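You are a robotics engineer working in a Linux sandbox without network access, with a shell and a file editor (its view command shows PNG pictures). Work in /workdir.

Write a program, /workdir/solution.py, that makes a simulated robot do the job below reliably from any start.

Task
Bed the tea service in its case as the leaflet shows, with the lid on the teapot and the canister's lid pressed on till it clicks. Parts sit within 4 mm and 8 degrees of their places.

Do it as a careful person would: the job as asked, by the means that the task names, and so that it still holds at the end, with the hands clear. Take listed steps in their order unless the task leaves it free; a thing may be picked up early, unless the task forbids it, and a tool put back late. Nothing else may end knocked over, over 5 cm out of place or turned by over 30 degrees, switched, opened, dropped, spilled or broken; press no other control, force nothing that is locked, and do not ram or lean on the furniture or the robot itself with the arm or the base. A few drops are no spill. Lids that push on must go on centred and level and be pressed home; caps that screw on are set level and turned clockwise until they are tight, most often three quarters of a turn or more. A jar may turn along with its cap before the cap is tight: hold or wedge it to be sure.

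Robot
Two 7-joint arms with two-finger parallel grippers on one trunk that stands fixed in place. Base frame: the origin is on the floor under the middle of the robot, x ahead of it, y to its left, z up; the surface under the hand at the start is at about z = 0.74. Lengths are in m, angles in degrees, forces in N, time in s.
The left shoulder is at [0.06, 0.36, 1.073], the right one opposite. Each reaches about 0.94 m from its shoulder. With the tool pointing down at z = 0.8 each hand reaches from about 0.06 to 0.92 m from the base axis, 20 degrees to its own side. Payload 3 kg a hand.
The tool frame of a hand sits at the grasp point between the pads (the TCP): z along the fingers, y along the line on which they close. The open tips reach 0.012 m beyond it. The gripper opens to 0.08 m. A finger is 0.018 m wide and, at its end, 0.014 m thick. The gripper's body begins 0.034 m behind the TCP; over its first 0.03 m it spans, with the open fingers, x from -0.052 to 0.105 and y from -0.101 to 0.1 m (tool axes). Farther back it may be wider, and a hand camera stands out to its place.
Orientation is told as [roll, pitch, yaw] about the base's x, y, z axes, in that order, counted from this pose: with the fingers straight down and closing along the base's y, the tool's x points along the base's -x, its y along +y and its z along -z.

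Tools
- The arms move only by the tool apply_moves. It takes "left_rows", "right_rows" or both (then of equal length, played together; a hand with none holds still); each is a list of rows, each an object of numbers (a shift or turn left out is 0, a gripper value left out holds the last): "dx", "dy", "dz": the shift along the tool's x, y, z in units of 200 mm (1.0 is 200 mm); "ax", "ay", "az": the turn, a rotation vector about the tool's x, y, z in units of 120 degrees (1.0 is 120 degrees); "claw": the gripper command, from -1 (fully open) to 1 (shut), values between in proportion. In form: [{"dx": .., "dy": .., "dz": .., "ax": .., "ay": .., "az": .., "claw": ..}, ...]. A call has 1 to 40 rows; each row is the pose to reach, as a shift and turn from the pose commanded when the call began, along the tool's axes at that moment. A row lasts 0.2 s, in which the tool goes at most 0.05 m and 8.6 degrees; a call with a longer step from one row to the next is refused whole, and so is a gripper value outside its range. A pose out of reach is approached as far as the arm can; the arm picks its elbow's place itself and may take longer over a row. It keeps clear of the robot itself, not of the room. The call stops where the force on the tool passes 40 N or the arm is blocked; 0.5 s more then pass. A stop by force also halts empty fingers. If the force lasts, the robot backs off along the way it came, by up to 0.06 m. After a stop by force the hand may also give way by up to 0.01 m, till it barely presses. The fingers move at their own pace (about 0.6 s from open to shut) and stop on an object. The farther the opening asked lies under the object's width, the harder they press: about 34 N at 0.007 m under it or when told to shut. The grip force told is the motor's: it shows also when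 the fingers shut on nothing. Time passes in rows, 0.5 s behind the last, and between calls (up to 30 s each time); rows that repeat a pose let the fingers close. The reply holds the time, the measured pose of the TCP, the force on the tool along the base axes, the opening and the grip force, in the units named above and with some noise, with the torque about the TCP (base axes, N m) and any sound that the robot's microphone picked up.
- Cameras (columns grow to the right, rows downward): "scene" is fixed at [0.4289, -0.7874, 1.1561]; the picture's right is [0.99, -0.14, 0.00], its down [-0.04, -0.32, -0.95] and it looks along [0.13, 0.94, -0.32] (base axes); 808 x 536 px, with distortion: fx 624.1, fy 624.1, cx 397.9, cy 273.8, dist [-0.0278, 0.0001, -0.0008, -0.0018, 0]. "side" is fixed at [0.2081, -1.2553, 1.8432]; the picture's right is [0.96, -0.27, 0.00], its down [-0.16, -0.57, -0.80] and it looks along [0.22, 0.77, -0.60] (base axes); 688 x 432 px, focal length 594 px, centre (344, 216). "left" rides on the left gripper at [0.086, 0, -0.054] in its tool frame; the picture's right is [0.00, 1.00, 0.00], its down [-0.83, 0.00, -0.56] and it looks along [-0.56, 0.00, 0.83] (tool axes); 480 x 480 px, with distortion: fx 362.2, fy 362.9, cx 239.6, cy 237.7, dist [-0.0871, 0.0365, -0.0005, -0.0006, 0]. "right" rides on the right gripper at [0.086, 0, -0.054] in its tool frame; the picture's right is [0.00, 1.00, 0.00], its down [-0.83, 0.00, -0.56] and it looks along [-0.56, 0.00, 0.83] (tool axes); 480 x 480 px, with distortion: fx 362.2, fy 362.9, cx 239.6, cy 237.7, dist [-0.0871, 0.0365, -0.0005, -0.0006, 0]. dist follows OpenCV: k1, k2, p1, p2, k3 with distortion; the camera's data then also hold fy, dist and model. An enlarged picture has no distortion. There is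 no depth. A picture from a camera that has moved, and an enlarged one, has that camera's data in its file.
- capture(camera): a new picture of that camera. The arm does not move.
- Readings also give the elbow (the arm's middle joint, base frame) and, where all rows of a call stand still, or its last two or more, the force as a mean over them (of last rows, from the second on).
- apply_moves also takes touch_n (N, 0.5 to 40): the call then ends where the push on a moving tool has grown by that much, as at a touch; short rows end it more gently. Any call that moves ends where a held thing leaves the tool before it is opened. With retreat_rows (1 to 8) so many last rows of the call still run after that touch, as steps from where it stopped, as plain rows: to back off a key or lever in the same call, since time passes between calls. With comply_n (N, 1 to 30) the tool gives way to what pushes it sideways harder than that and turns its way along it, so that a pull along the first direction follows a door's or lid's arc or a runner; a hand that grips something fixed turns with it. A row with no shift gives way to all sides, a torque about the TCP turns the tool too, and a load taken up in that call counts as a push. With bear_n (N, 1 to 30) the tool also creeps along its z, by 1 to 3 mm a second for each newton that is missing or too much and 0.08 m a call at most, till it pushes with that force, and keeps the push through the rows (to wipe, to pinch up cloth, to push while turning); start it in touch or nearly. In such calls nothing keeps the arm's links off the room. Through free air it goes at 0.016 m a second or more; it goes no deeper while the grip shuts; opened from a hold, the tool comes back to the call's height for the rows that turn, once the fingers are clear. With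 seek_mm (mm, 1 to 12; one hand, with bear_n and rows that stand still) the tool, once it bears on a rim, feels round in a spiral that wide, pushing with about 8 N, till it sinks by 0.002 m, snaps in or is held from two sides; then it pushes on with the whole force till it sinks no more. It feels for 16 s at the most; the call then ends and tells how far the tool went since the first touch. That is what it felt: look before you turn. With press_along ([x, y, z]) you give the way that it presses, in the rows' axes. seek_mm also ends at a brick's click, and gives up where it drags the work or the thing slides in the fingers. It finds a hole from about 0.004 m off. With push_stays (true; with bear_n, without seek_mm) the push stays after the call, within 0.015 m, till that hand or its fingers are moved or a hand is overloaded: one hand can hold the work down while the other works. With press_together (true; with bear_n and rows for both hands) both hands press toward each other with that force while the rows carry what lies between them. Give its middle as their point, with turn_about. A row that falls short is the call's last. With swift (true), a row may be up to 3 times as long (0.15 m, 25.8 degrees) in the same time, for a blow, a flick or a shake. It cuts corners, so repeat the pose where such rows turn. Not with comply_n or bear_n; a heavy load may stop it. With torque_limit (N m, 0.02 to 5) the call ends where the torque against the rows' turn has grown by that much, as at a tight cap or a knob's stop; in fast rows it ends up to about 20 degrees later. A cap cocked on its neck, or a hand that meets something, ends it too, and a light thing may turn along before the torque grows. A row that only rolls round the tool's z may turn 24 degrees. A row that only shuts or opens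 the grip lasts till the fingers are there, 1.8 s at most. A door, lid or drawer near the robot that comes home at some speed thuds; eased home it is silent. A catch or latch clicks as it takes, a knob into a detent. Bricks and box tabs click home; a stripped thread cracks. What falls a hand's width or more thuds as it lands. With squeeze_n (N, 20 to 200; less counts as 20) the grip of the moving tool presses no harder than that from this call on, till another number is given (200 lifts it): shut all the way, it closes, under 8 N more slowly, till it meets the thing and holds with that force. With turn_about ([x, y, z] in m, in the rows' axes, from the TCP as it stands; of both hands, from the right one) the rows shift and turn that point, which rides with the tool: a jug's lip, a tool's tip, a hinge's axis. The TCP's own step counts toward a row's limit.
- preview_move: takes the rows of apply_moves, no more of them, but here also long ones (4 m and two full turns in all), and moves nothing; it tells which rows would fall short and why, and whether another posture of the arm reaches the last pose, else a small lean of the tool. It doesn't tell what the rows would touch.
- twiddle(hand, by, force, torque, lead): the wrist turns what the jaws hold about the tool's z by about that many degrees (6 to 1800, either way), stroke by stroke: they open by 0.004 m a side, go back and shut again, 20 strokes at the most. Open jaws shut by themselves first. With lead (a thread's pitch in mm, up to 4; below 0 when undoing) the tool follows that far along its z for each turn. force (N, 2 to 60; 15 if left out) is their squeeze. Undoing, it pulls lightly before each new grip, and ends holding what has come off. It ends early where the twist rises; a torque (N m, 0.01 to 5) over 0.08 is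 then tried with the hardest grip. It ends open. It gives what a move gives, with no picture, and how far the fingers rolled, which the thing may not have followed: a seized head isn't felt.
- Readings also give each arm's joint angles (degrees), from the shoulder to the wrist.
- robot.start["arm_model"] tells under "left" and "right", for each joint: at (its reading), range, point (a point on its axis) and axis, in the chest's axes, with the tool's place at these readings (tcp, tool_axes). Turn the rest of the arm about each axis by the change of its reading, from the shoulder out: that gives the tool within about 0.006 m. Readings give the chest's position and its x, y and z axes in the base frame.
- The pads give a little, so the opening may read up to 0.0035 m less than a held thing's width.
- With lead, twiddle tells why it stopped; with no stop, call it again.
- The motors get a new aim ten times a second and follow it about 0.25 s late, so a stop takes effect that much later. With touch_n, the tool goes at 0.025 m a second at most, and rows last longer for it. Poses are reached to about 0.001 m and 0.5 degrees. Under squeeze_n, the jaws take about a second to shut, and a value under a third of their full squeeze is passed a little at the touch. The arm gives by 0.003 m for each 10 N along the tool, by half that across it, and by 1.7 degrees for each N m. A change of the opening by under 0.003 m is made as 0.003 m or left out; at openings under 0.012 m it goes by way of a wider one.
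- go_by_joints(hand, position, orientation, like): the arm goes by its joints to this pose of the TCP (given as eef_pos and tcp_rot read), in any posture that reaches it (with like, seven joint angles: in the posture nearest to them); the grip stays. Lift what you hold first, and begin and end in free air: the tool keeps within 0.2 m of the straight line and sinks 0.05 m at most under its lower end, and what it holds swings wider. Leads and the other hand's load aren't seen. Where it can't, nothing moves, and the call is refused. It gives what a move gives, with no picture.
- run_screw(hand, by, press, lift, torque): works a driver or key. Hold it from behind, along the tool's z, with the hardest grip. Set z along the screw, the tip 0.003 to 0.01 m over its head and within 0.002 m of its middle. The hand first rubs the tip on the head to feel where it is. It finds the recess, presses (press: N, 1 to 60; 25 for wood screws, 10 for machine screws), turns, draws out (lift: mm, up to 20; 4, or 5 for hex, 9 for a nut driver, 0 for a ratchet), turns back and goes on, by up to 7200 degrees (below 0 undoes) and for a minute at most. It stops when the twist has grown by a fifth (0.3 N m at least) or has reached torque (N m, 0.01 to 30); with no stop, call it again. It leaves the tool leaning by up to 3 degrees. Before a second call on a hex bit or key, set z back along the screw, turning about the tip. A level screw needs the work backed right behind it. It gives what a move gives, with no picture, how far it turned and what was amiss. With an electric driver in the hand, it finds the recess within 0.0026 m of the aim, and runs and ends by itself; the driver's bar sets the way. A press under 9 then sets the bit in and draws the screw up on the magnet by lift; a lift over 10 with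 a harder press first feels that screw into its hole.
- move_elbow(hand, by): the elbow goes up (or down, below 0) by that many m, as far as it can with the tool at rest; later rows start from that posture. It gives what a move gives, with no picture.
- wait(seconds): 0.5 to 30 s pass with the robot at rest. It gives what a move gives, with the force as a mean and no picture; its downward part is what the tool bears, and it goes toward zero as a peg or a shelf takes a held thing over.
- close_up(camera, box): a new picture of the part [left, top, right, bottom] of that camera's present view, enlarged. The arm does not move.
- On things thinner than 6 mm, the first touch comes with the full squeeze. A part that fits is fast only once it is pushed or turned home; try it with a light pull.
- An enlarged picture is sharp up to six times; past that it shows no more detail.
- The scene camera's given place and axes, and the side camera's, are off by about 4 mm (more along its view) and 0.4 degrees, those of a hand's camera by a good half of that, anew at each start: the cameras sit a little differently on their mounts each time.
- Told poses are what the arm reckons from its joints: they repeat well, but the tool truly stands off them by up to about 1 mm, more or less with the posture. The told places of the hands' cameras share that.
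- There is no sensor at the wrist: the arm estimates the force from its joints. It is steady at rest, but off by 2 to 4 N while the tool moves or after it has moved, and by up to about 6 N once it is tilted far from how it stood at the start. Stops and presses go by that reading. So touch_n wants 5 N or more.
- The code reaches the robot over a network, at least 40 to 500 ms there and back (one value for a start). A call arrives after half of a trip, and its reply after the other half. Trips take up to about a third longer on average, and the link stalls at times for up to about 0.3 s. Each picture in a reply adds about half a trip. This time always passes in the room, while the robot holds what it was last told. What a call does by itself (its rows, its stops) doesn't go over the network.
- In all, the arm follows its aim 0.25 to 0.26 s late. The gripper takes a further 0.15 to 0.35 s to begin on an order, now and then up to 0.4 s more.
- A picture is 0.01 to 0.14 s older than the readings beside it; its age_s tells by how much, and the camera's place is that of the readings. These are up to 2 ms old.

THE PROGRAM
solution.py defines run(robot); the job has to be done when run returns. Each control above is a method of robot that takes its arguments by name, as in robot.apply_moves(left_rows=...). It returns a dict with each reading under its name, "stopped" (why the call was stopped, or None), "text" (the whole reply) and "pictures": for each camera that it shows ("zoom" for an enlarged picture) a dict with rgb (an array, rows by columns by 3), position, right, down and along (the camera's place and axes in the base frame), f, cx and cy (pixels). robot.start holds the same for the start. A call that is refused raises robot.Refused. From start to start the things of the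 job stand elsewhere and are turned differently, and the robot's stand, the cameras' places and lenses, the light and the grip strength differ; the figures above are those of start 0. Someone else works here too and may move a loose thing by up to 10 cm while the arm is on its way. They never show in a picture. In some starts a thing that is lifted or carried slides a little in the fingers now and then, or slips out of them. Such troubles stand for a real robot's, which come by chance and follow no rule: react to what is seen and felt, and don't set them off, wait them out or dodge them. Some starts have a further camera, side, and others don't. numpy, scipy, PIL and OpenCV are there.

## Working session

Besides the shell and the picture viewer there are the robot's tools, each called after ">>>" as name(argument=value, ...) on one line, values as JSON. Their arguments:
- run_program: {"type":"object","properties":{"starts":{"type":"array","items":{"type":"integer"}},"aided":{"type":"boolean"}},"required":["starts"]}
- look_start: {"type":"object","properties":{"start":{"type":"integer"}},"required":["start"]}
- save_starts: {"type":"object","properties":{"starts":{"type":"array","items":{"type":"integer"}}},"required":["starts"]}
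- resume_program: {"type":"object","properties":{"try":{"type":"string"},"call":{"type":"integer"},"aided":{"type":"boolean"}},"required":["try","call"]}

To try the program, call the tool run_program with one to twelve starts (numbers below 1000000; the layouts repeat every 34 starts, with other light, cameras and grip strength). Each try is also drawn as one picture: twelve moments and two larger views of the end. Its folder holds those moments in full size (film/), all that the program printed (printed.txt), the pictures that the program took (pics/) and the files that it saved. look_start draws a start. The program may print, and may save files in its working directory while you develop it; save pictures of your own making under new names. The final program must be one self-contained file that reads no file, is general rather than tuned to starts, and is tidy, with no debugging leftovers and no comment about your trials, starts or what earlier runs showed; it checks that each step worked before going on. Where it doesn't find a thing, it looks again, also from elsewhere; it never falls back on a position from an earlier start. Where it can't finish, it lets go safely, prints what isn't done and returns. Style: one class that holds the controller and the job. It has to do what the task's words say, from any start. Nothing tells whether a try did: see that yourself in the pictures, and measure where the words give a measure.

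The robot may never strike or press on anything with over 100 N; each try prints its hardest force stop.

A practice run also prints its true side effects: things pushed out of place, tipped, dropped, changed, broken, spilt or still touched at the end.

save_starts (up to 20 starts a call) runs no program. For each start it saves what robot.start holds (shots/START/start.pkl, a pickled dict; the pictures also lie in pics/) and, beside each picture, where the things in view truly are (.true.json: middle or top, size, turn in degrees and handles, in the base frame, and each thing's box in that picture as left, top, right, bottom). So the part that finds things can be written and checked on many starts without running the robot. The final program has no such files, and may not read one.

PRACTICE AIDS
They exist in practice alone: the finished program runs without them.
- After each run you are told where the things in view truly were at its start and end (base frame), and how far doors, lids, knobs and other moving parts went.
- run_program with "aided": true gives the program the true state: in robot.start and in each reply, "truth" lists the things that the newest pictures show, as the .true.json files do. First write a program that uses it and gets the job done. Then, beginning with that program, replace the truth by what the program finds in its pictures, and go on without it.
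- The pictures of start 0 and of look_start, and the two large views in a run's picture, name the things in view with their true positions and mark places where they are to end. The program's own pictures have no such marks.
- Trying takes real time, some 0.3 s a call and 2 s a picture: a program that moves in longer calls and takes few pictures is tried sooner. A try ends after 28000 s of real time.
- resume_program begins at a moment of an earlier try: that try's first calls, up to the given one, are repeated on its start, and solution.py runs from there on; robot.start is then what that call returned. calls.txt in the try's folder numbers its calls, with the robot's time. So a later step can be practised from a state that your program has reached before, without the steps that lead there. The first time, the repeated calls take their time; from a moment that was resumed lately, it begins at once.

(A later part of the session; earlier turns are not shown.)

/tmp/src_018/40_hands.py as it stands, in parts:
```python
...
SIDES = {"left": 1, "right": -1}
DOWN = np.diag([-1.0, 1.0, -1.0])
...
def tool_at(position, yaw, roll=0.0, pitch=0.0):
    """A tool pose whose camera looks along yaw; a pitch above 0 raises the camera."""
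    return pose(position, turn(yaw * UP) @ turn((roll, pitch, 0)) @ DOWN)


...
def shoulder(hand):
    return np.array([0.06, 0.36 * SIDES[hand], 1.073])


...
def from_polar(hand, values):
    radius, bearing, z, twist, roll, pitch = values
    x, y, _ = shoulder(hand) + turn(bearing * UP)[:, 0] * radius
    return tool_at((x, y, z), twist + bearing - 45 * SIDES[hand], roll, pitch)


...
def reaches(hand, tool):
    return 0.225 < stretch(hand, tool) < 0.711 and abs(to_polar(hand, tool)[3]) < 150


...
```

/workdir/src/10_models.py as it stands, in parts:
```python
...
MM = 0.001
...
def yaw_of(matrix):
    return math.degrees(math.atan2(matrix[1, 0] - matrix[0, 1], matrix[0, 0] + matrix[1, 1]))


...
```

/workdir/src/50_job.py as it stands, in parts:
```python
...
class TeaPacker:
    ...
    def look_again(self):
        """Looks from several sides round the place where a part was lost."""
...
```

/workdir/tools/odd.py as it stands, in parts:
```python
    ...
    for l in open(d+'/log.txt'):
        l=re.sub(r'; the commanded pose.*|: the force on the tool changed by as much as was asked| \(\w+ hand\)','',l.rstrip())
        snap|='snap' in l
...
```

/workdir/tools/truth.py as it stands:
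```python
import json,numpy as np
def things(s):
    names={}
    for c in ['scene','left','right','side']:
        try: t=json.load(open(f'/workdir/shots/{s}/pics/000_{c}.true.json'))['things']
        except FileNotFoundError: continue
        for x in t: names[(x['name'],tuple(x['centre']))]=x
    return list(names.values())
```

```bash
cd /workdir; awk '/step 8/{f=1} f' runs/021_start15/log.txt | cut -c1-220 | head -14; echo ----; grep -h "follow_bedded.*False" runs/021_*/log.txt | cut -c1-130 | awk '{print $5,$6,$7,$8}' | sort | uniq -c | sort -k2 | head -70
```

```text
284 plan: == step 8 white cup at [904.2, 237.9, 740.0] y-0.0 t0.0 -> left cost 15.4 polar [0.85, -8.23, 0.78, -141.77, 0.0, 30.0] spot [600.0, 270.0, 740.0] y120.0 t0.0
297 follow_part: #59 True white cup q0.93 sh1.00 d[0.1, -0.3, 0.0] t0.0 ERR[-0.2, -0.5, -0.5] tt0
302 #60 SETBACK white cup q0.05 sh0.99 d[-0.4, -0.0, 0.0] t0.0 ERR[-93.5, 6.2, -0.5] tt0 | None
Trying again: the white cup is not where it was
324 look_again: #63 missing [] last ('white cup', 0.47, '[1003.6, 235.7, 740.0] y0.0 t0.0', ' ERR[-0.4, -0.3, -0.5] tt0')
324 plan: == step 8 white cup at [1003.6, 235.7, 740.0] y0.0 t0.0 -> None
324 #63 SETBACK white cup q0.56 sh0.95 d[-0.6, -1.3, 0.0] t0.0 ERR[0.2, -0.6, -0.5] tt0 | None
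Trying again: the white cup can't be taken where it was seen
Traceback (most recent call last):
  File "solution.py", line 1662, in run
    try: job.run()
         ~~~~~~~^^
  File "solution.py", line 1557, in run
    self.complete_all()
----
      2 canister lid q0.00 sh0.00
      1 canister lid q0.70 sh0.39
      1 canister lid q0.74 sh0.39
      1 canister lid q0.78 sh0.39
      1 canister lid q0.86 sh0.30
      1 canister lid q0.89 sh0.40
      3 scoop q0.00 sh0.00 d[0.0,
      1 scoop q0.59 sh0.46 d[-0.0,
      1 scoop q0.62 sh0.49 d[0.1,
      1 scoop q0.72 sh0.36 d[-0.0,
     11 teapot lid q0.00 sh0.00
      1 teapot lid q0.59 sh1.00
      1 teapot lid q0.60 sh1.00
      2 teapot lid q0.63 sh1.00
      3 teapot lid q0.64 sh1.00
      1 teapot lid q0.65 sh1.00
      1 teapot lid q0.66 sh1.00
      8 white cup q0.00 sh0.00
      1 white cup q1.00 sh0.18
```

```bash
cd /workdir && awk '/step 9/{f=1} f' runs/021_start20/log.txt | grep -v "follow_case" | sed 's/; the commanded pose.*//; s/: the force on the tool changed by as much as was asked//' | cut -c1-170 | head -60
```

```text
418 plan: == step 9 scoop at [768.3, -141.2, 740.0] y116.3 t0.0 -> right cost 3.3 polar [0.74, 17.17, 0.76, -35.87, 0.0, 0.0] spot False
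432 follow_part: #66 True scoop q0.94 sh1.00 d[0.4, 0.6, 0.0] t0.0 ERR[-0.0, 0.7, 0.0] tt0 dy-180
438 follow_part: #67 True scoop q0.88 sh1.00 d[0.3, 0.1, 0.0] t0.0 ERR[-0.6, 0.4, 0.0] tt0 dy-180
443 follow_held: #68 True scoop q0.89 t0.2 chg[-0.7, 0.7, -0.2] ERR[0.5, 0.9, -0.7] tt0 dy-180 TRUEIN[1.0, 0.0, 12.0] w0.0252
446 follow_held: #69 True scoop q0.83 t0.2 chg[0.2, -0.8, 3.0] ERR[-0.2, 0.7, -0.5] tt0 dy180 TRUEIN[1.0, -1.0, 15.0] w0.0248
450 follow_held: #70 True scoop q0.89 t0.3 chg[-0.1, 0.2, -0.1] ERR[0.8, 0.9, -0.6] tt0 dy180 TRUEIN[1.0, 0.0, 15.0] w0.0248
455 play: right ok=False miss[0.4, -0.2, 3.3] F[0.9, -1.1, 0.1] w0.0248 {'touch_n': 7.0} stopped in row 7 (right hand)
457 follow_held: #71 True scoop q0.70 t0.4 chg[2.7, -0.1, 0.6] ERR[-1.4, -1.3, 1.4] tt1 dy180 TRUEIN[1.0, -0.0, 17.0] w0.0248
459 follow_held: #72 True scoop q0.75 t0.3 chg[0.3, 0.0, 0.4] ERR[-1.9, -2.0, 1.2] tt1 dy180 TRUEIN[0.0, -0.0, 17.0] w0.0248
463 play: right ok=False miss[-0.1, -0.1, 6.2] F[0.5, -1.6, -0.2] w0.0248 {'touch_n': 7.0} stopped in row 6 (right hand)
466 follow_held: #73 True scoop q0.63 t0.2 chg[-0.2, 0.2, 0.2] ERR[-1.9, -2.2, -0.3] tt5 dy180 TRUEIN[0.0, 0.0, 16.0] w0.0248
470 play: right ok=False miss[-0.3, 0.4, 5.0] F[0.3, -0.2, 0.2] w0.0248 {'touch_n': 7.0} stopped in row 7 (right hand)
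472 follow_held: #74 True scoop q0.65 t0.3 chg[-0.1, -0.1, 0.1] ERR[-2.1, -2.3, -0.3] tt5 dy180 TRUEIN[-0.0, 0.0, 16.0] w0.0248
477 play: right ok=False miss[0.6, -0.5, 5.0] F[1.3, -1.0, -1.3] w0.0248 {'touch_n': 7.0} stopped in row 7 (right hand)
479 follow_held: #75 True scoop q0.71 t0.4 chg[-0.5, 0.1, 0.2] ERR[-1.9, -1.5, -0.6] tt5 dy180 TRUEIN[0.0, -0.0, 16.0] w0.0248
484 play: right ok=False miss[-0.2, 0.4, 4.5] F[0.1, -0.4, 1.4] w0.0248 {'touch_n': 7.0} stopped in row 7 (right hand)
486 follow_held: #76 True scoop q0.66 t0.6 chg[-0.1, -0.1, 0.1] ERR[-1.9, -1.1, -0.3] tt6 dy-180 TRUEIN[0.0, -1.0, 17.0] w0.0248
491 play: right ok=False miss[0.7, -0.1, 4.1] F[0.2, -2.2, 0.5] w0.0248 {'touch_n': 7.0} stopped in row 7 (right hand)
492 #76 SETBACK case q1.00 sh0.06 d[-0.1, 0.1, -0.0] t0.0 ERR[-0.4, 1.0, 0.5] tt0 dy-0 | None
Trying again: the scoop does not go in
496 follow_held: #77 True scoop q0.53 t0.3 chg[0.6, 0.2, 0.5] ERR[-2.1, -1.1, -0.2] tt5 dy-179 TRUEIN[1.0, 0.0, 17.0] w0.0248
509 plan: == step 9 scoop at [767.4, -142.6, 740.0] y116.3 t0.0 -> right cost 3.2 polar [0.74, 17.08, 0.76, -35.82, 0.0, 0.0] spot False
510 follow_part: #78 True scoop q0.97 sh1.00 d[0.4, 0.3, 0.0] t0.0 ERR[0.3, 0.9, 0.0] tt0 dy180
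516 follow_part: #79 True scoop q0.87 sh1.00 d[-0.3, -0.2, 0.0] t0.0 ERR[0.0, 0.7, 0.0] tt0 dy180
521 follow_held: #80 True scoop q0.82 t0.4 chg[-1.3, 0.3, -0.5] ERR[0.7, 0.8, -0.4] tt0 dy180 TRUEIN[0.0, -0.0, 12.0] w0.0252
524 follow_held: #81 True scoop q0.80 t0.4 chg[0.6, -0.2, 0.7] ERR[0.4, 0.4, -0.4] tt0 dy180 TRUEIN[0.0, 0.0, 12.0] w0.0252
528 follow_held: #82 True scoop q0.84 t0.2 chg[0.4, 0.0, 0.2] ERR[0.0, 0.1, 0.1] tt0 dy180 TRUEIN[0.0, 0.0, 13.0] w0.0252
536 follow_bedded: #83 True scoop q0.97 sh1.00 d[-0.1, 0.3, 0.1] t0.1 ERR[-0.3, -0.1, 0.1] tt0 dy180
536 follow_bedded: #84 False teapot lid q0.00 sh0.00 d[0.0, 0.0, 0.0] t0.0 ERR[-1.2, 0.0, 1.0] tt0
540 follow_bedded: #85 False teapot lid q0.60 sh1.00 d[-0.0, 0.4, -0.1] t0.1 ERR[-0.9, 0.6, 0.9] tt0
543 follow_bedded: #86 False teapot lid q0.59 sh1.00 d[1.2, -0.1, 0.4] t0.7 ERR[0.0, -0.2, 1.4] tt0
549 follow_bedded: #87 False teapot lid q0.64 sh1.00 d[0.7, 0.2, 0.0] t0.3 ERR[-0.6, 0.4, 1.0] tt0
564 look_again: #90 missing ['teapot lid'] last []
564 Trying fish_out teapot lid #90 [411.6, 95.4, 814.7] y32.5 t0.4 off ([-0.0, 0.0, 15.0], 0, 38.0)
586 follow_held: #91 True teapot lid q0.63 t0.1 chg[1.7, 0.7, 10.0] ERR[-1.7, 1.3, 3.0] tt0 TRUEIN[-0.0, 0.0, 15.0] w0.0119
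595 play: left ok=False miss[0.4, -0.5, 3.9] F[1.3, 0.3, -0.7] w0.0119 {'touch_n': 7.0} stopped in row 18 (left hand)
600 look_again: #92 missing [] last ('teapot lid', 0.94, '[542.0, 178.1, 740.0] y0.0 t0.0', ' ERR[-0.0, 0.1, 0.5] tt0')
600 plan: == step 1 teapot lid at [542.0, 178.1, 740.0] y0.0 t0.0 -> left cost 0.8 polar [0.52, -20.68, 0.77, -54.32, 0.0, 0.0] spot False
606 follow_part: #93 True teapot lid q0.74 sh1.00 d[-0.9, -0.5, 0.0] t0.0 ERR[0.8, 0.2, 0.5] tt0
612 follow_part: #94 True teapot lid q0.89 sh0.82 d[0.3, 0.3, 0.0] t0.0 ERR[1.1, 0.5, 0.5] tt0
616 follow_held: #95 True teapot lid q0.97 t0.1 chg[-0.2, 0.8, -0.1] ERR[0.9, 0.2, -0.3] tt0 TRUEIN[-0.0, 0.0, 14.0] w0.0115
620 follow_held: #96 True teapot lid q0.89 t0.3 chg[-0.2, -0.2, -0.4] ERR[0.7, 0.5, 0.7] tt0 TRUEIN[0.0, -0.0, 15.0] w0.0115
620 follow_bedded: #96 True teapot q0.93 sh0.69 d[0.8, -0.1, 0.1] t0.4 ERR[2.0, -0.3, -0.4] tt0 dy-1
623 follow_held: #97 True teapot lid q0.91 t0.4 chg[0.2, -0.2, -0.3] ERR[0.3, 0.5, 0.4] tt0 TRUEIN[0.0, -0.0, 14.0] w0.0115
623 follow_bedded: #97 True teapot q0.85 sh0.53 d[0.4, -0.1, 0.3] t0.5 ERR[1.6, -0.2, -0.2] tt0 dy-1
630 follow_bedded: #98 True teapot lid q0.88 sh1.00 d[0.0, -0.3, -0.1] t0.7 ERR[0.9, 0.4, 0.9] tt0
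630 follow_bedded: #99 True pitcher q0.96 sh0.53 d[0.4, 0.0, 0.2] t0.3 ERR[0.3, 0.5, 0.2] tt0
630 follow_bedded: #100 False canister lid q0.86 sh0.30 d[-0.1, 0.0, -0.2] t0.2 ERR[0.9, -0.2, -0.7] tt0
635 follow_bedded: #101 True canister lid q0.76 sh1.00 d[-0.3, -0.1, -0.3] t0.4 ERR[0.7, -0.2, -0.8] tt0
635 follow_bedded: #102 False white cup q0.00 sh0.00 d[0.0, 0.0, 0.0] t0.0 ERR[0.5, 0.2, -0.5] tt0
639 follow_bedded: #103 True white cup q1.00 sh1.00 d[0.2, -0.1, -0.1] t0.1 ERR[0.8, 0.0, -0.6] tt0
639 follow_bedded: #104 True green cup q1.00 sh1.00 d[0.1, -0.1, -0.1] t0.1 ERR[0.4, 0.9, -0.6] tt0
639 follow_bedded: #105 True green cup q0.99 sh0.89 d[0.1, -0.0, -0.0] t0.2 ERR[0.0, 0.9, -0.5] tt0
639 follow_bedded: #106 True white cup q1.00 sh0.41 d[-0.0, 0.0, -0.0] t0.0 ERR[0.4, -0.1, -0.5] tt0
639 follow_bedded: #107 False scoop q0.72 sh0.36 d[-0.0, 0.4, -0.2] t0.1 ERR[0.4, -0.1, -0.2] tt0 dy-180
645 follow_bedded: #108 True scoop q0.91 sh1.00 d[-0.2, 0.5, -0.2] t0.5 ERR[0.2, -0.0, -0.2] tt0 dy180
```

```bash
cd /workdir/tools && cat > t_far.py <<'EOF'
from dev import *
for pitch in (0,10,20,30,40,50,60,70):
    best=0
    for tw in range(-149,150,5):
        for r in np.arange(.75,1,.002):
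            t=from_polar('left',(r,0,.775,tw,0,0)); t=tool_at(t[:3,3],yaw_of(t[:3,:3]@DOWN),0,pitch)
            if reaches('left',t) and r>best: best,bt=r,tw
    print(pitch,round(best,3),bt)
import json
R=[]
for f in sorted(glob.glob('/workdir/runs/0*_start*/log.txt')):
    import re
    for m in re.finditer(r'SETBACK.*ERR\[(.*?)\].*\nTrying again: the (.*) is not where it was\n.*look_again.*last \(\'(.*?)\', [0-9.]*, \'\[(.*?)\]',open(f).read()):
        e=np.array(eval(m.group(1))); p=np.array(eval(m.group(4)))*MM
        if np.linalg.norm(e[:2])>25 and m.group(2)==m.group(3): print(f[14:25],m.group(2),-e[:2],p[:2].round(3),'r',round(min(np.linalg.norm(p[:2]-shoulder(h)[:2]) for h in SIDES),3),'base r',np.linalg.norm(p[:2]).round(3))
EOF
OMP_NUM_THREADS=1 python t_far.py; cat reach2.py | head -20
```

```text
0 0.792 -149
10 0.824 -149
20 0.85 -149
30 0.87 -144
40 0.882 -149
50 0.886 -149
60 0.886 -119
70 0.886 -114
017_start25 pitcher [-39.6 -23.9] [ 0.568 -0.139] r 0.554 base r 0.585
018_start33 pitcher [-86.1 -37.1] [ 0.549 -0.311] r 0.492 base r 0.631
019_start1/ green cup [-11.2 -42.4] [ 0.492 -0.092] r 0.508 base r 0.5
019_start5/ canister lid [-33.8  36.9] [0.691 0.229] r 0.644 base r 0.728
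019_start6/ white cup [ 77.9 -44.4] [0.848 0.308] r 0.789 base r 0.902
020_start11 pitcher [ 68.  -80.9] [ 0.815 -0.076] r 0.806 base r 0.818
020_start14 teapot [-34.5  54.6] [0.587 0.478] r 0.54 base r 0.757
020_start7/ canister lid [-40.1  57.1] [0.745 0.296] r 0.688 base r 0.802
021_start15 white cup [93.5 -6.2] [1.004 0.236] r 0.952 base r 1.031
021_start29 teapot lid [-88.2  12.9] [0.457 0.079] r 0.487 base r 0.464
import sys; sys.path.insert(0,'tools')
from truth import *
SH=np.array([[.06,.36],[.06,-.36]])
mx=[]
for s in range(34):
    T=things(s); c=[t for t in T if t['name']=='tea service case'][0]; a=np.radians(c['yaw']); R=np.array([[np.cos(a),-np.sin(a)],[np.sin(a),np.cos(a)]])
    mx.append(max(np.linalg.norm(SH-(c['centre'][:2]+R@k/1e3),axis=1).min() for k in np.array([(-73,40),(99,40),(111,-40),(-109,-45)])))
    for t in T:
        if t['name'] in('leaflet','tea service case'): continue
        p=np.array(t['centre'][:2]); dp=np.linalg.norm(SH-p,axis=1); h=dp.argmin(); az=np.degrees(np.arctan2(*(p-SH[h])[::-1]))
        if dp.min()>.78: print(s,t['name'],p,'LR'[h],round(dp.min(),3), round((t['yaw']+(90 if 'scoop' in t['name'] else 0)-az+90)%180-90) if t['name'] in('bamboo scoop','clay teapot') else '')
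print(np.round(mx,2))
```

```bash
cd /workdir; ls; ls src tools; cat src/10_models.py; cat src/20_vision.py
```

```text
pics
runs
shots
solution.py
src
start0
tools
view
src:
10_models.py
20_vision.py
30_finding.py
40_hands.py
50_job.py

tools:
build.sh
colours.py
crop.py
dev.py
drop.py
explore_head.py
geo_case.py
geo_obj.py
hook.py
joints.py
leaf.py
mont.py
odd.py
reach.py
reach2.py
show.py
slides.py
slips.py
stats.py
t_aim.py
t_bed.py
t_case.py
t_fall.py
t_fall2.py
t_far.py
t_find.py
t_fit.py
t_head.py
t_held.py
t_held2.py
t_held3.py
t_held4.py
t_held5.py
t_leaf.py
t_lid.py
t_lid2.py
t_lid3.py
t_lid4.py
t_lid5.py
t_lump.py
t_miss.py
t_opt.py
t_pit.py
t_pit2.py
t_plan.py
t_pot.py
t_pot2.py
t_pot3.py
t_prof.py
t_scoop.py
t_sink.py
t_stock.py
t_survey.py
t_sv.py
t_tan.py
t_tan2.py
t_x.py
t_yel.py
tip.py
tips.py
truth.py
"""Beds a tea service in its case, in the order and arrangement that the leaflet shows.

The hand cameras find the case and the parts by colour and by fitting their known
shapes to the edges in the picture. Each part is measured again before it is gripped,
in the fingers just above its place, and after it has been let go.

Poses are 4 x 4 matrices in the base frame; lengths are in m and angles in degrees.
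A part's own frame lies in the middle of its foot, with z up.
"""
import itertools
import math
from types import SimpleNamespace as Record

import cv2
import numpy as np
from scipy import ndimage
from scipy.optimize import least_squares
from scipy.spatial.transform import Rotation

MM = 0.001
TABLE = 0.74
UP = np.array([0.0, 0.0, 1.0])


# ---------------------------------------------------------------- poses

def pose(position=(0, 0, 0), axes=np.eye(3)):
    matrix = np.eye(4)
    matrix[:3, :3], matrix[:3, 3] = axes, position
    return matrix


def turn(vector):
    return Rotation.from_rotvec(np.array(vector, float), degrees=True).as_matrix()


def upright(x, y, z, yaw=0.0):
    return pose((x, y, z), turn(yaw * UP))


def shifted(matrix, shift):
    return pose(matrix[:3, 3] + shift, matrix[:3, :3])


def place(matrix, points):
    """Points given in the frame of a pose, told in the base frame."""
    return np.asarray(points) @ matrix[:3, :3].T + matrix[:3, 3]


def inverse(matrix):
    return np.linalg.inv(matrix)


def yaw_of(matrix):
    return math.degrees(math.atan2(matrix[1, 0] - matrix[0, 1], matrix[0, 0] + matrix[1, 1]))


def tilt_of(matrix):
    return math.degrees(math.acos(np.clip(matrix[2, 2], -1, 1)))


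def angle_between(a, b):
    return math.degrees(Rotation.from_matrix(a[:3, :3].T @ b[:3, :3]).magnitude())


def between(a, b, share):
    """The pose that lies this share of the way from a to b."""
    rotation = Rotation.from_matrix(b[:3, :3] @ a[:3, :3].T).as_rotvec(degrees=True)
    return pose(a[:3, 3] + (b - a)[:3, 3] * share, turn(rotation * share) @ a[:3, :3])


def apart(a, b):
    """The level distance between two poses."""
    return float(np.linalg.norm(a[:2, 3] - b[:2, 3]))


def wrap(angle, period=360):
    return (angle + period / 2) % period - period / 2


def unit(vectors):
    return vectors / (np.linalg.norm(vectors, axis=-1, keepdims=True) + 1e-12)


# ---------------------------------------------------------------- shapes (given in mm)

# The change of colour on crossing an edge outward, where the table's colour is grey.
# EITHER stands for any change.
BRIGHTER = np.array([1.0, 1.0, 1.0]) / 3
DARKER = -BRIGHTER
OFF_RED = np.array([-1.0, 1.3, -0.3])
EITHER = np.zeros(3)


def circle(radius, z, count=48, middle=(0, 0)):
    angles = np.linspace(0, 2 * np.pi, count, endpoint=False)
    return np.c_[middle[0] + radius * np.cos(angles), middle[1] + radius * np.sin(angles),
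                 np.full(count, z)]


def lathe(profile):
    return np.vstack([circle(radius, z) for radius, z in profile]) * MM


def block(xs, ys, zs):
    return np.array(list(itertools.product(xs, ys, zs)), float) * MM


def edge(points, outward, along, contrast, facing=UP):
    """Points on an edge that shows to a camera on the side that it is facing."""
    columns = np.asarray(points) * MM, outward, along, contrast, facing
    return np.hstack([np.broadcast_to(c, (len(points), 3)) for c in columns])


def ring(radius, z, contrast, count=48, middle=(0, 0), slope=0):
    """A round edge on a face that slopes outward by this many degrees."""
    radial, sin, cos = circle(1, 0, count), math.sin(math.radians(slope)), math.cos(math.radians(slope))
    return edge(circle(radius, z, count, middle), cos * radial - sin * UP, np.cross(UP, radial),
                contrast, sin * radial + cos * UP)


def line(start, end, outward, contrast, count, facing=UP):
    start, end = np.array(start, float), np.array(end, float)
    points = start + np.linspace(0.1, 0.9, count)[:, None] * (end - start)
    return edge(points, outward, unit(end - start), contrast, facing)


def tube(path):
    """A bent tube in the plane y = 0, from (x, z, radius) along its middle."""
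    path = np.array(path, float)
    fine = np.linspace(0, len(path) - 1, 3 * len(path))
    x, z, radius = (np.interp(fine, np.arange(len(path)), c) * MM for c in path.T)
    return np.c_[x, 0 * x, z], radius


def shape(solid, edges, colour, outline=None, **facts):
    """What the program knows of a thing.

    solid: points round its body; pieces: the convex bodies that it consists of; tubes: its limbs;
    colour and tint: its colour, and the share of it that has it; outline: the contrast along its
    silhouette, up to the height belly; grip: the TCP's height over its foot; width: across the
    grip; headings: those that the hand may have on it; period: of its turn, 0 if it is round;
    columns: (x, y, radius, top) that cover it; sunk: the height up to which it is hidden;
    proud: how far short of its seat it may stop when it is in;
    rests: the tilts at which it may lie after a fall;
    topples: the tilt to which it has to be brought lest it fall back.
    """
    radius, top = np.linalg.norm(solid[:, :2], axis=1).max(), solid[:, 2].max()
    facts = {"pieces": [solid], "tubes": [], "period": 0, "headings": range(0, 360, 15),
             "tint": 0.75, "belly": math.inf, "sunk": -1, "rests": (), "topples": 180, "tilt": 0,
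             "on_foam": colour, "proud": 3.5 * MM, "columns": np.array([(0, 0, radius, top)]), **facts}
    return Record(solid=solid, edges=np.vstack(edges), colour=colour, outline=outline,
                  height=top, **facts)


def teapot():
    body = lathe([(18, 0), (23.5, 4), (27.7, 10), (29, 16), (29.5, 21), (28.7, 27), (26.8, 33),
                  (23.2, 38.5), (19.8, 42.4)])
    spout = tube([(28, 21, 4.4), (37, 24.5, 4), (42, 34, 3.4), (48.5, 40, 2.7)])
    handle = tube([(-26, 32.5, 3), (-41, 34, 3), (-46, 31, 3), (-48.5, 24.5, 3), (-47, 19, 3),
                   (-43, 15.5, 3), (-28, 10.5, 3)])
    return shape(body, [ring(17.4, 42.4, BRIGHTER)], "red", EITHER, tubes=[spout, handle],
                 grip=30 * MM, width=57.4 * MM, period=360, rests=(180,),
                 headings=(0, 20, 40, 140, 160, 180, 200, 220, 320, 340),
                 columns=np.array([(0, 0, 29, 43), (-40, 0, 12, 38), (40, 0, 12, 43)]) * MM)


def teapot_lid():
    edges = [ring(5.5, 13.3, EITHER, 16, slope=80), ring(5.3, 23, EITHER, 16)]
    pieces = [lathe([(20, 6.3), (20, 8.4), (13, 12), (6, 13.5)]), lathe([(14.8, 0), (14.8, 6.3)]),
              lathe([(6.3, 13.5), (6.3, 22), (5, 23)])]
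    return shape(np.vstack(pieces), edges, "red", EITHER, pieces=pieces, belly=9.5 * MM,
                 grip=25.5 * MM, width=12.6 * MM, proud=2.5 * MM, rests=(132,),
                 columns=np.array([(0, 0, 20, 12), (0, 0, 7, 23)]) * MM)


def pitcher():
    body = lathe([(17.4, 0), (22.5, 4), (24.7, 12), (25.2, 20), (25, 29), (23.4, 56.1)])
    edges = [ring(20.8, 56, BRIGHTER, slope=60), ring(23.4, 56.1, EITHER, 24)]
    return shape(body, edges, "green", EITHER, belly=30 * MM, grip=42 * MM, width=48.5 * MM,
                 rests=(92, 180))


def canister():
    body = lathe([(23.2, 0), (24.1, 1), (24.1, 42.2), (20.5, 50.5), (19, 52)])
    edges = [ring(20.5, 50.5, EITHER)] + [
        ring(24.1, z, side * OFF_RED, 24, slope=90)
        for z, side in ((39.1, 1), (37.7, -1), (6.9, 1), (5.1, -1))]
    return shape(body, edges, "red", OFF_RED, belly=42.3 * MM, tint=0.3, grip=42 * MM,
                 width=48 * MM, on_foam="red or white", rests=(90, 180))


def canister_lid():
    edges = [ring(23.9, 12, DARKER, slope=80), ring(20.7, 0, DARKER, slope=180)]
    return shape(lathe([(23.9, 0), (23.9, 12), (23.1, 13)]), edges, "yellow", EITHER,
                 grip=14.5 * MM, width=48.6 * MM, on_foam=None, proud=4.5 * MM, rests=(90, 180), topples=60)


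def cup(colour):
    body = lathe([(12.9, 0), (18.5, 7), (20.4, 13), (21.2, 19), (21.5, 35.1)])
    return shape(body, [ring(19.2, 35.1, BRIGHTER), ring(21.5, 35.1, EITHER, 24)], colour, EITHER,
                 belly=30 * MM, grip=34 * MM, width=42.5 * MM, rests=(63, 88, 180))


def scoop():
    arc = np.radians(np.linspace(-104, 104, 15))
    radial = np.c_[np.sin(arc), 0 * arc, -np.cos(arc)]
    body = np.vstack([(0, y, 13) + 13 * radial for y in (-40, 40)]) * MM
    edges = []
    for side in (-1, 1):
        across, end, low = (side, 0, 0), (0, side, 0), radial[3:-3]
        edges += [line((side * x, -40, 16.3), (side * x, 40, 16.3), across, contrast, 14)
                  for x, contrast in ((9, BRIGHTER), (12.3, EITHER))]
        edges += [line((x - 1.25, side * 40, 16.3), (x + 1.25, side * 40, 16.3), end, EITHER, 3)
                  for x in (-10.7, 10.7)]
        edges += [edge((0, side * 40, 12.8) + 9.7 * low, end, np.cross(low, end), EITHER, -low)]
    return shape(body, edges, "yellow", grip=20.5 * MM, width=26 * MM, period=180,
                 headings=(90, 270), on_foam="tan", proud=1.2 * MM, rests=(180,),
                 columns=np.array([(0, y, 16, 16) for y in range(-30, 31, 15)]) * MM)


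def tipped(kind, tilt, spin=0, **facts):
    """The shape of a part that has fallen over by this angle, with its top toward -x,
    and has rolled about its own axis by spin."""
    axes = turn((0, -tilt, 0)) @ turn((spin - kind.headings[0]) * UP)
    solid = kind.solid @ axes.T
    _, y, z = solid.T
    middle = solid[np.abs(y) > y.max() - 0.6 * MM].mean(axis=0)
    rest = pose((-middle[0], 0, -z.min()), axes)
    sole = ring(kind.solid[kind.solid[:, 2].argmin(), 0] / MM, 0, EITHER, 24, slope=180)
    edges = kind.edges if kind.period else np.vstack([kind.edges, sole])
    points, outward, along, contrast, facing = np.split(edges, 5, axis=1)
    edges = edge(place(rest, points) / MM, outward @ axes.T, along @ axes.T, contrast,
                 facing @ axes.T)
    period = kind.period if tilt == 180 else 360
    facts.setdefault("headings", range(0, 360, 180 if period else 15))
    if kind.tubes:
        facts["columns"] = kind.columns
    return shape(place(rest, kind.solid), [edges], kind.colour, EITHER, tint=kind.tint, tilt=tilt,
                 pieces=[place(rest, piece) for piece in kind.pieces],
                 tubes=[(place(rest, path), radius) for path, radius in kind.tubes],
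                 grip=max(middle[2] - z.min() + 5 * MM, np.ptp(z) - 20 * MM, 14.5 * MM),
                 width=2 * y.max(), period=period, topples=kind.topples, **facts)


SHAPES = {"teapot": teapot(), "teapot lid": teapot_lid(), "pitcher": pitcher(),
          "canister": canister(), "canister lid": canister_lid(), "white cup": cup("white"),
          "green cup": cup("green"), "scoop": scoop()}
FALLEN = {name: [tipped(kind, tilt) for tilt in kind.rests] for name, kind in SHAPES.items()}
# On its side the teapot rolls onto its handle, and the fingers have to pass beside the spout.
FALLEN["teapot"] += [tipped(SHAPES["teapot"], 67, side * 55, headings=(side * 45,))
                     for side in (-1, 1)]

# The case: x along its long side, the teapot's spout toward +x.
FOAM, WALL = 30, 32.5
POCKETS = [(-72, 40, 30), (25, 40, 26), (100, 40, 25),
           (-108, -45, 22), (-53, -45, 22), (2, -45, 22), (57, -45, 22)]


def case():
    edges = [ring(r, FOAM, BRIGHTER, 32, (x, y)) for x, y, r in POCKETS]
    edges[0] = edges[0][np.abs(edges[0][:, 4]) > 0.3]
    for side in (-1, 1):
        x, y = np.array([(side, 0, 0), (0, side, 0)])
        edges += [
            line((-126, 40 + side * 4.9, FOAM), (-102, 40 + side * 4.9, FOAM), y, BRIGHTER, 6),
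            line((112 + side * 14, -81, FOAM), (112 + side * 14, 1, FOAM), x, BRIGHTER, 16),
            line((98, side * 41 - 40, FOAM), (126, side * 41 - 40, FOAM), y, BRIGHTER, 6)]
        for z, way in ((FOAM, -1), (WALL, 1)):
            edges += [line((side * 142, -90, z), (side * 142, 90, z), x, DARKER, 16, way * x),
                      line((-150, side * 87, z), (150, side * 87, z), y, DARKER, 24, way * y)]
    x, y = np.mgrid[-160:161:4, -104:105:4].reshape(2, -1)
    foam = (np.abs(x) < 142) & (np.abs(y) < 87) & ((np.abs(x - 112) > 14) | (np.abs(y + 40) > 41))
    for pocket_x, pocket_y, radius in POCKETS:
        foam &= np.hypot(x - pocket_x, y - pocket_y) > radius
    return shape(block((-145, 145), (-90, 90), (0, WALL)), edges, "foam", grip=FOAM * MM,
                 period=360, marks=np.c_[x, y, 0 * x + FOAM] * MM, marked=foam)


def leaflet():
    """A sloping sheet, x along its foot, with two yellow drawings in its lowest row."""
    x, run = np.mgrid[-204:205:4, 6:93:17].reshape(2, -1)
    drawn = (run > 15) & (run < 80) & (np.abs(np.abs(x - 3) - 98) < 55)
    return Record(solid=block((-210, 210), (0, 195), (0,)).tolist()
                  + block((-210, 210), (150,), (265,)).tolist(), colour="gold",
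                  marks=np.c_[x, run * 0.5, run * 0.866] * MM, marked=drawn)


CASE, LEAFLET = case(), leaflet()

# The leaflet's steps: the part, its seat in the case (x, y, z of the foot), what it goes on.
STEPS = [
    ("teapot", (-72, 40, 12), None),
    ("teapot lid", (-72, 40, 49.5), "teapot"),
    ("pitcher", (25, 40, 12), None),
    ("canister", (100, 40, 12), None),
    ("canister lid", (100, 40, 56), "canister"),
    ("white cup", (-108, -45, 12), None),
    ("green cup", (-53, -45, 12), None),
    ("green cup", (2, -45, 12), None),
    ("white cup", (57, -45, 12), None),
    ("scoop", (112, -40, 23), None),
]


# ---------------------------------------------------------------- pictures

def table_colour(pictures):
    """The table's colour for one camera: the commonest tint of its wide pictures."""
    pixels = np.vstack([cv2.blur(p["rgb"], (5, 5))[:320:4, ::4].reshape(-1, 3)
                        for p in pictures]) + 4.0
    tints = np.log(pixels[:, [0, 2]] / pixels[:, [1]])
    near = np.abs(tints - (0.07, -0.14)).max(axis=1) < 0.25
    for limit in (0.06, 0.03):
        near = np.abs(tints - np.median(tints[near], axis=0)).max(axis=1) < limit
    red, blue = np.exp(np.median(tints[near], axis=0))
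    return np.array([red, 1.0, blue], np.float32)


def make_view(picture, white, mount=np.eye(4)):
    """A picture balanced on the table's colour; mount corrects the camera's told pose."""
    u, _, v = np.linalg.svd(np.c_[picture["right"], picture["down"], picture["along"]])
    told = pose(picture["position"], u @ v)
    rgb = cv2.GaussianBlur((picture["rgb"].astype(np.float32) + 4) / white, (0, 0), 0.7)
    return Record(rgb=rgb, told=told, camera=told @ mount,
                  focal=np.array([picture["f"], picture.get("fy", picture["f"])]),
                  middle=np.array([picture["cx"], picture["cy"]]),
                  dist=np.array(picture.get("dist", np.zeros(5)), float),
                  hidden=np.zeros(rgb.shape[:2], np.uint8))


def project(view, points, camera=None):
    local = place(inverse(view.camera if camera is None else camera), points)
    x, y = (np.clip(local[..., i] / np.maximum(local[..., 2], MM), -2, 2) for i in (0, 1))
    k1, k2, p1, p2, k3 = view.dist
    r = x * x + y * y
    gain = 1 + r * (k1 + r * (k2 + r * k3))
    bent = (x * gain + 2 * p1 * x * y + p2 * (r + 2 * x * x),
            y * gain + 2 * p2 * x * y + p1 * (r + 2 * y * y))
    return np.stack(bent, axis=-1) * view.focal + view.middle


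def point_at(view, pixel, z, near=None):
    """Where the ray through a pixel meets the height z. A flat ray tells that poorly,
    so it is not followed far from a point that is known to be near."""
    plain = ((np.array(pixel, float) - view.middle) / view.focal).reshape(1, 1, 2)
    ray = np.r_[cv2.undistortPoints(plain, np.eye(3), view.dist)[0, 0], 1]
    ray, point = view.camera[:3, :3] @ unit(ray), view.camera[:3, 3]
    if near is not None:
        point = point + ray * np.linalg.norm(near - point)
    point = point + ray * (z - point[2]) * ray[2] / max(ray[2] ** 2, 0.1)
    return np.r_[point[:2], z]


def scale_at(view, point):
    """Pixels to a metre at this point."""
    return view.focal[0] / max(place(inverse(view.camera), point)[2], 0.03)


def sample(image, pixels):
    pixels = pixels.astype(np.float32)
    return cv2.remap(image, pixels[..., 0], pixels[..., 1], cv2.INTER_LINEAR,
                     borderMode=cv2.BORDER_REPLICATE)


def shows(view, pixels):
    """Which of these pixels are in the picture and not hidden."""
    size = np.array(view.hidden.shape[::-1])
    index = np.clip(np.round(pixels), 0, size - 1).astype(int)
    inside = ((pixels >= 3) & (pixels <= size - 4)).all(axis=-1)
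    return inside & (view.hidden[index[..., 1], index[..., 0]] == 0)


def silhouette(view, solids, margin=0):
    mask = np.zeros_like(view.hidden)
    for points in solids:
        hull = cv2.convexHull(np.round(project(view, points)).astype(np.int32))
        cv2.fillConvexPoly(mask, hull, 1)
    return cv2.dilate(mask, np.ones((2 * margin + 1,) * 2, np.uint8))


def without(view, solids):
    """The same view with these bodies masked out."""
    return Record(**{**vars(view), "hidden": view.hidden | silhouette(view, solids, 3)})


def solids_of(kind, at):
    """The convex bodies that make up a part."""
    limbs = [(middle[:, None] + block(*[(-4, 4)] * 3)).reshape(-1, 3) for middle, _ in kind.tubes]
    return [place(at, body) for body in [kind.solid] + limbs]


def bodies(parts):
    return [body for part in parts for body in solids_of(part.kind, part.pose)]


def colours(view):
    """Masks of the colours that the things are told apart by."""
    if not hasattr(view, "colours"):
        log = np.log(cv2.GaussianBlur(view.rgb, (0, 0), 1.0))
        red, blue = log[..., 0] - log[..., 1], log[..., 2] - log[..., 1]
        reddish = red + 0.3 * blue > 0.16
        level = cv2.dilate(log[..., 1], np.ones((3, 3), np.uint8))
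        yellow = (blue < -0.2) & ~reddish
        bright = np.percentile(level[yellow], 70) - 0.45 if yellow.any() else 0
        white = (blue > 0.04) & (blue < 0.25) & (red > -0.14) & (red < 0.02)
        view.colours = {"red": reddish, "green": (red < -0.11) & (blue < 0.1), "yellow": yellow,
                        "white": white, "red or white": reddish | white, "gold": blue < -0.4,
                        "tan": (blue < -0.15) & (red + 0.3 * blue > 0.05),
                        "foam": yellow & (blue < -0.45) & (log[..., 1] > bright)}
    return view.colours


# ---------------------------------------------------------------- fitting shapes to edges

def contour(pixels, solid):
    """Points along the silhouette of a convex body, and the way it runs there."""
    corners = cv2.convexHull(pixels, returnPoints=False)[:, 0]
    corners = np.r_[corners, corners[0]]
    run = np.r_[0, np.cumsum(np.linalg.norm(np.diff(pixels[corners], axis=0), axis=1))]
    spots = (np.arange(48) + 0.5) / 48 * run[-1]
    points, ahead, behind = (
        np.c_[tuple(np.interp(spots + step, run, c) for c in solid[corners].T)]
        for step in (0, run[-1] / 200, -run[-1] / 200))
    return points, unit(ahead - behind)


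def outline_edges(view, kind, at):
    """Edge points along the silhouette of a part, in the part's frame."""
    eye, lines, hulls = place(inverse(at), view.camera[:3, 3]), [], []
    for piece in kind.pieces:
        pixels = np.float32(project(view, place(at, piece)))
        points, along = contour(pixels, piece)
        outward = unit(np.cross(along, eye - points))
        outward *= np.sign(np.sum(outward * (points - piece.mean(axis=0)), axis=1))[:, None]
        lines.append((points, outward, along))
        hulls.append(cv2.convexHull(pixels))
    for (middle, radius), side in itertools.product(kind.tubes, (-1, 1)):
        along = unit(np.gradient(middle, axis=0))
        outward = side * unit(np.cross(along, eye - middle))
        lines.append((middle + outward * radius[:, None], outward, along))
    found = []
    for number, (points, outward, along) in enumerate(lines):
        free = points[:, 2] < kind.belly
        for other, hull in enumerate(hulls):
            if other != number:
                depths = [cv2.pointPolygonTest(hull, tuple(map(float, pixel)), True)
                          for pixel in project(view, place(at, points))]
                free &= np.array(depths) < (-1.5 if other < number else 1.5)
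        found.append(edge(points / MM, outward, along, kind.outline, eye - points)[free])
    return np.vstack(found)


def edges_in_view(view, kind, at):
    """The edge points that should show: their pixels, normals and contrasts."""
    edges = kind.edges
    if kind.outline is not None:
        edges = np.vstack([edges, outline_edges(view, kind, at)])
    points, outward, along, contrast, facing = np.split(edges, 5, axis=1)
    sight = unit(place(inverse(at), view.camera[:3, 3]) - points)
    pixels, beside, ahead = project(view, place(at, [points, points + outward * 0.1 * MM,
                                                     points + along * 0.1 * MM]))
    normal = unit((ahead - pixels)[:, ::-1] * (1, -1))
    normal *= np.sign(np.sum(normal * (beside - pixels), axis=1))[:, None]
    faced = (np.sum(sight * unit(facing), axis=1) > 0.15) & (points[:, 2] > kind.sunk)
    keep = faced & shows(view, pixels)
    return Record(points=points[keep], pixels=pixels[keep], normal=normal[keep],
                  contrast=contrast[keep], share=keep.sum() / max(faced.sum(), 1))


def contrast_of(change, edges):
    """How much of the contrast that each edge point expects lies in these changes of colour."""
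    either = 0.7 * np.linalg.norm(change - 0.4 * change.mean(axis=2, keepdims=True), axis=2)
    return np.where(edges.contrast.any(axis=1)[:, None],
                    np.einsum("psc,pc->ps", change, edges.contrast), either)


def seek_edges(view, edges, span):
    """How far along its normal each edge point really lies, and how strong it is there."""
    steps = np.arange(-round(span) - 2, round(span) + 2.1, 0.5)
    tangent = edges.normal[:, None, ::-1] * (1, -1)
    pixels = edges.pixels[:, None] + steps[:, None] * edges.normal[:, None]
    rgb = sum(sample(view.rgb, pixels + side * tangent) for side in (-1, 0, 1))
    slope = contrast_of((rgb[:, 4:] - rgb[:, :-4]) / rgb.mean(axis=(1, 2))[:, None, None], edges)
    steps = steps[2:-2]
    peak = (slope[:, 1:-1] >= slope[:, 2:]) & (slope[:, 1:-1] >= slope[:, :-2])
    liking = peak * slope[:, 1:-1] / (1 + (steps[1:-1] / span) ** 2)
    best, rows = liking.argmax(axis=1) + 1, np.arange(len(slope))
    before, strength, after = (slope[rows, best + i] for i in (-1, 0, 1))
    between = 0.25 * (after - before) / np.maximum(2 * strength - before - after, 1e-6)
    return steps[best] + np.clip(between, -0.5, 0.5), strength * (liking.max(axis=1) > 0)


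def nudged(at, change, axes, pivot):
    """A pose shifted (mm) and turned (degrees) along the given axes about a point."""
    about = pose(pivot + axes @ change[:3] * MM, turn(axes @ change[3:]))
    return about @ shifted(at, -pivot)


def fit(view, kind, guess, spread, span=4 * MM, axes=np.eye(3)):
    """Fits a shape to the picture. spread tells how far the guess may be off in each of
    its six freedoms; quality is the share of the shape's edges that are then met."""
    pivot = place(guess, kind.grip * UP)
    scale = scale_at(view, pivot)
    change, at = np.zeros(6), guess
    fine = max(0.5 * MM * scale, 1.3)
    for reach in np.r_[np.geomspace(max(span * scale, 2 * fine), 2 * fine, 5), 2 * fine]:
        edges = edges_in_view(view, kind, at)
        if len(edges.points) < 12:
            return Record(pose=guess, quality=0.0, support=0.0, share=0.0)
        offset, strength = seek_edges(view, edges, reach)
        trust = np.clip(strength / 0.08, 0, 1) * (strength > 0.02)
        moved = project(view, [place(nudged(guess, change + 0.01 * step, axes, pivot), edges.points)
                               for step in np.eye(6)])
        slopes = np.sum((moved - edges.pixels) * edges.normal, axis=2).T / 0.01
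        miss, noise = offset, max(reach / 3, 0.5 * fine)
        for loosely in (3, 1.5, 1, 1):
            weight = trust / (1 + (miss / (noise * loosely)) ** 2) ** 2 / (3 * noise) ** 2
            stiff = 1 / np.square(spread)
            step = np.linalg.solve(slopes.T * weight @ slopes + np.diag(stiff),
                                   slopes.T @ (weight * offset) - stiff * change)
            miss = offset - slopes @ step
        change = change + step
        at = nudged(guess, change, axes, pivot)
    met = trust * (np.abs(miss) < fine)
    good = met > 0.5
    return Record(pose=at, quality=float(met.mean()), support=met.sum(), share=edges.share,
                  points=edges.points[good], normal=edges.normal[good],
                  pixels=(edges.pixels + offset[:, None] * edges.normal)[good])


def slide(view, kind, guess, reach):
    """Slides a shape over the picture, level and within reach, to where it fits best."""
    edges = edges_in_view(view, kind, guess)
    if len(edges.points) < 12:
        return -1.0, guess
    top = place(guess, kind.solid.mean(axis=0))
    scale = scale_at(view, top)
    step = max(min(reach / 8, 1.2 * MM) * scale, 1.0)
    line_up = np.arange(-round(reach * scale / step), round(reach * scale / step) + 1) * step
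    shifts = np.array(list(itertools.product(line_up, line_up)))
    outer, inner = (sample(view.rgb, (edges.pixels + side * step * edges.normal)[:, None] + shifts)
                    for side in (1.2, -1.2))
    change = contrast_of((outer - inner) / (outer + inner).mean(axis=2, keepdims=True), edges)
    scores = np.clip(change / 0.08, -1, 1).mean(axis=0)
    found = point_at(view, project(view, top) + shifts[scores.argmax()], top[2], top)
    return float(scores.max()), shifted(guess, found - top)
```

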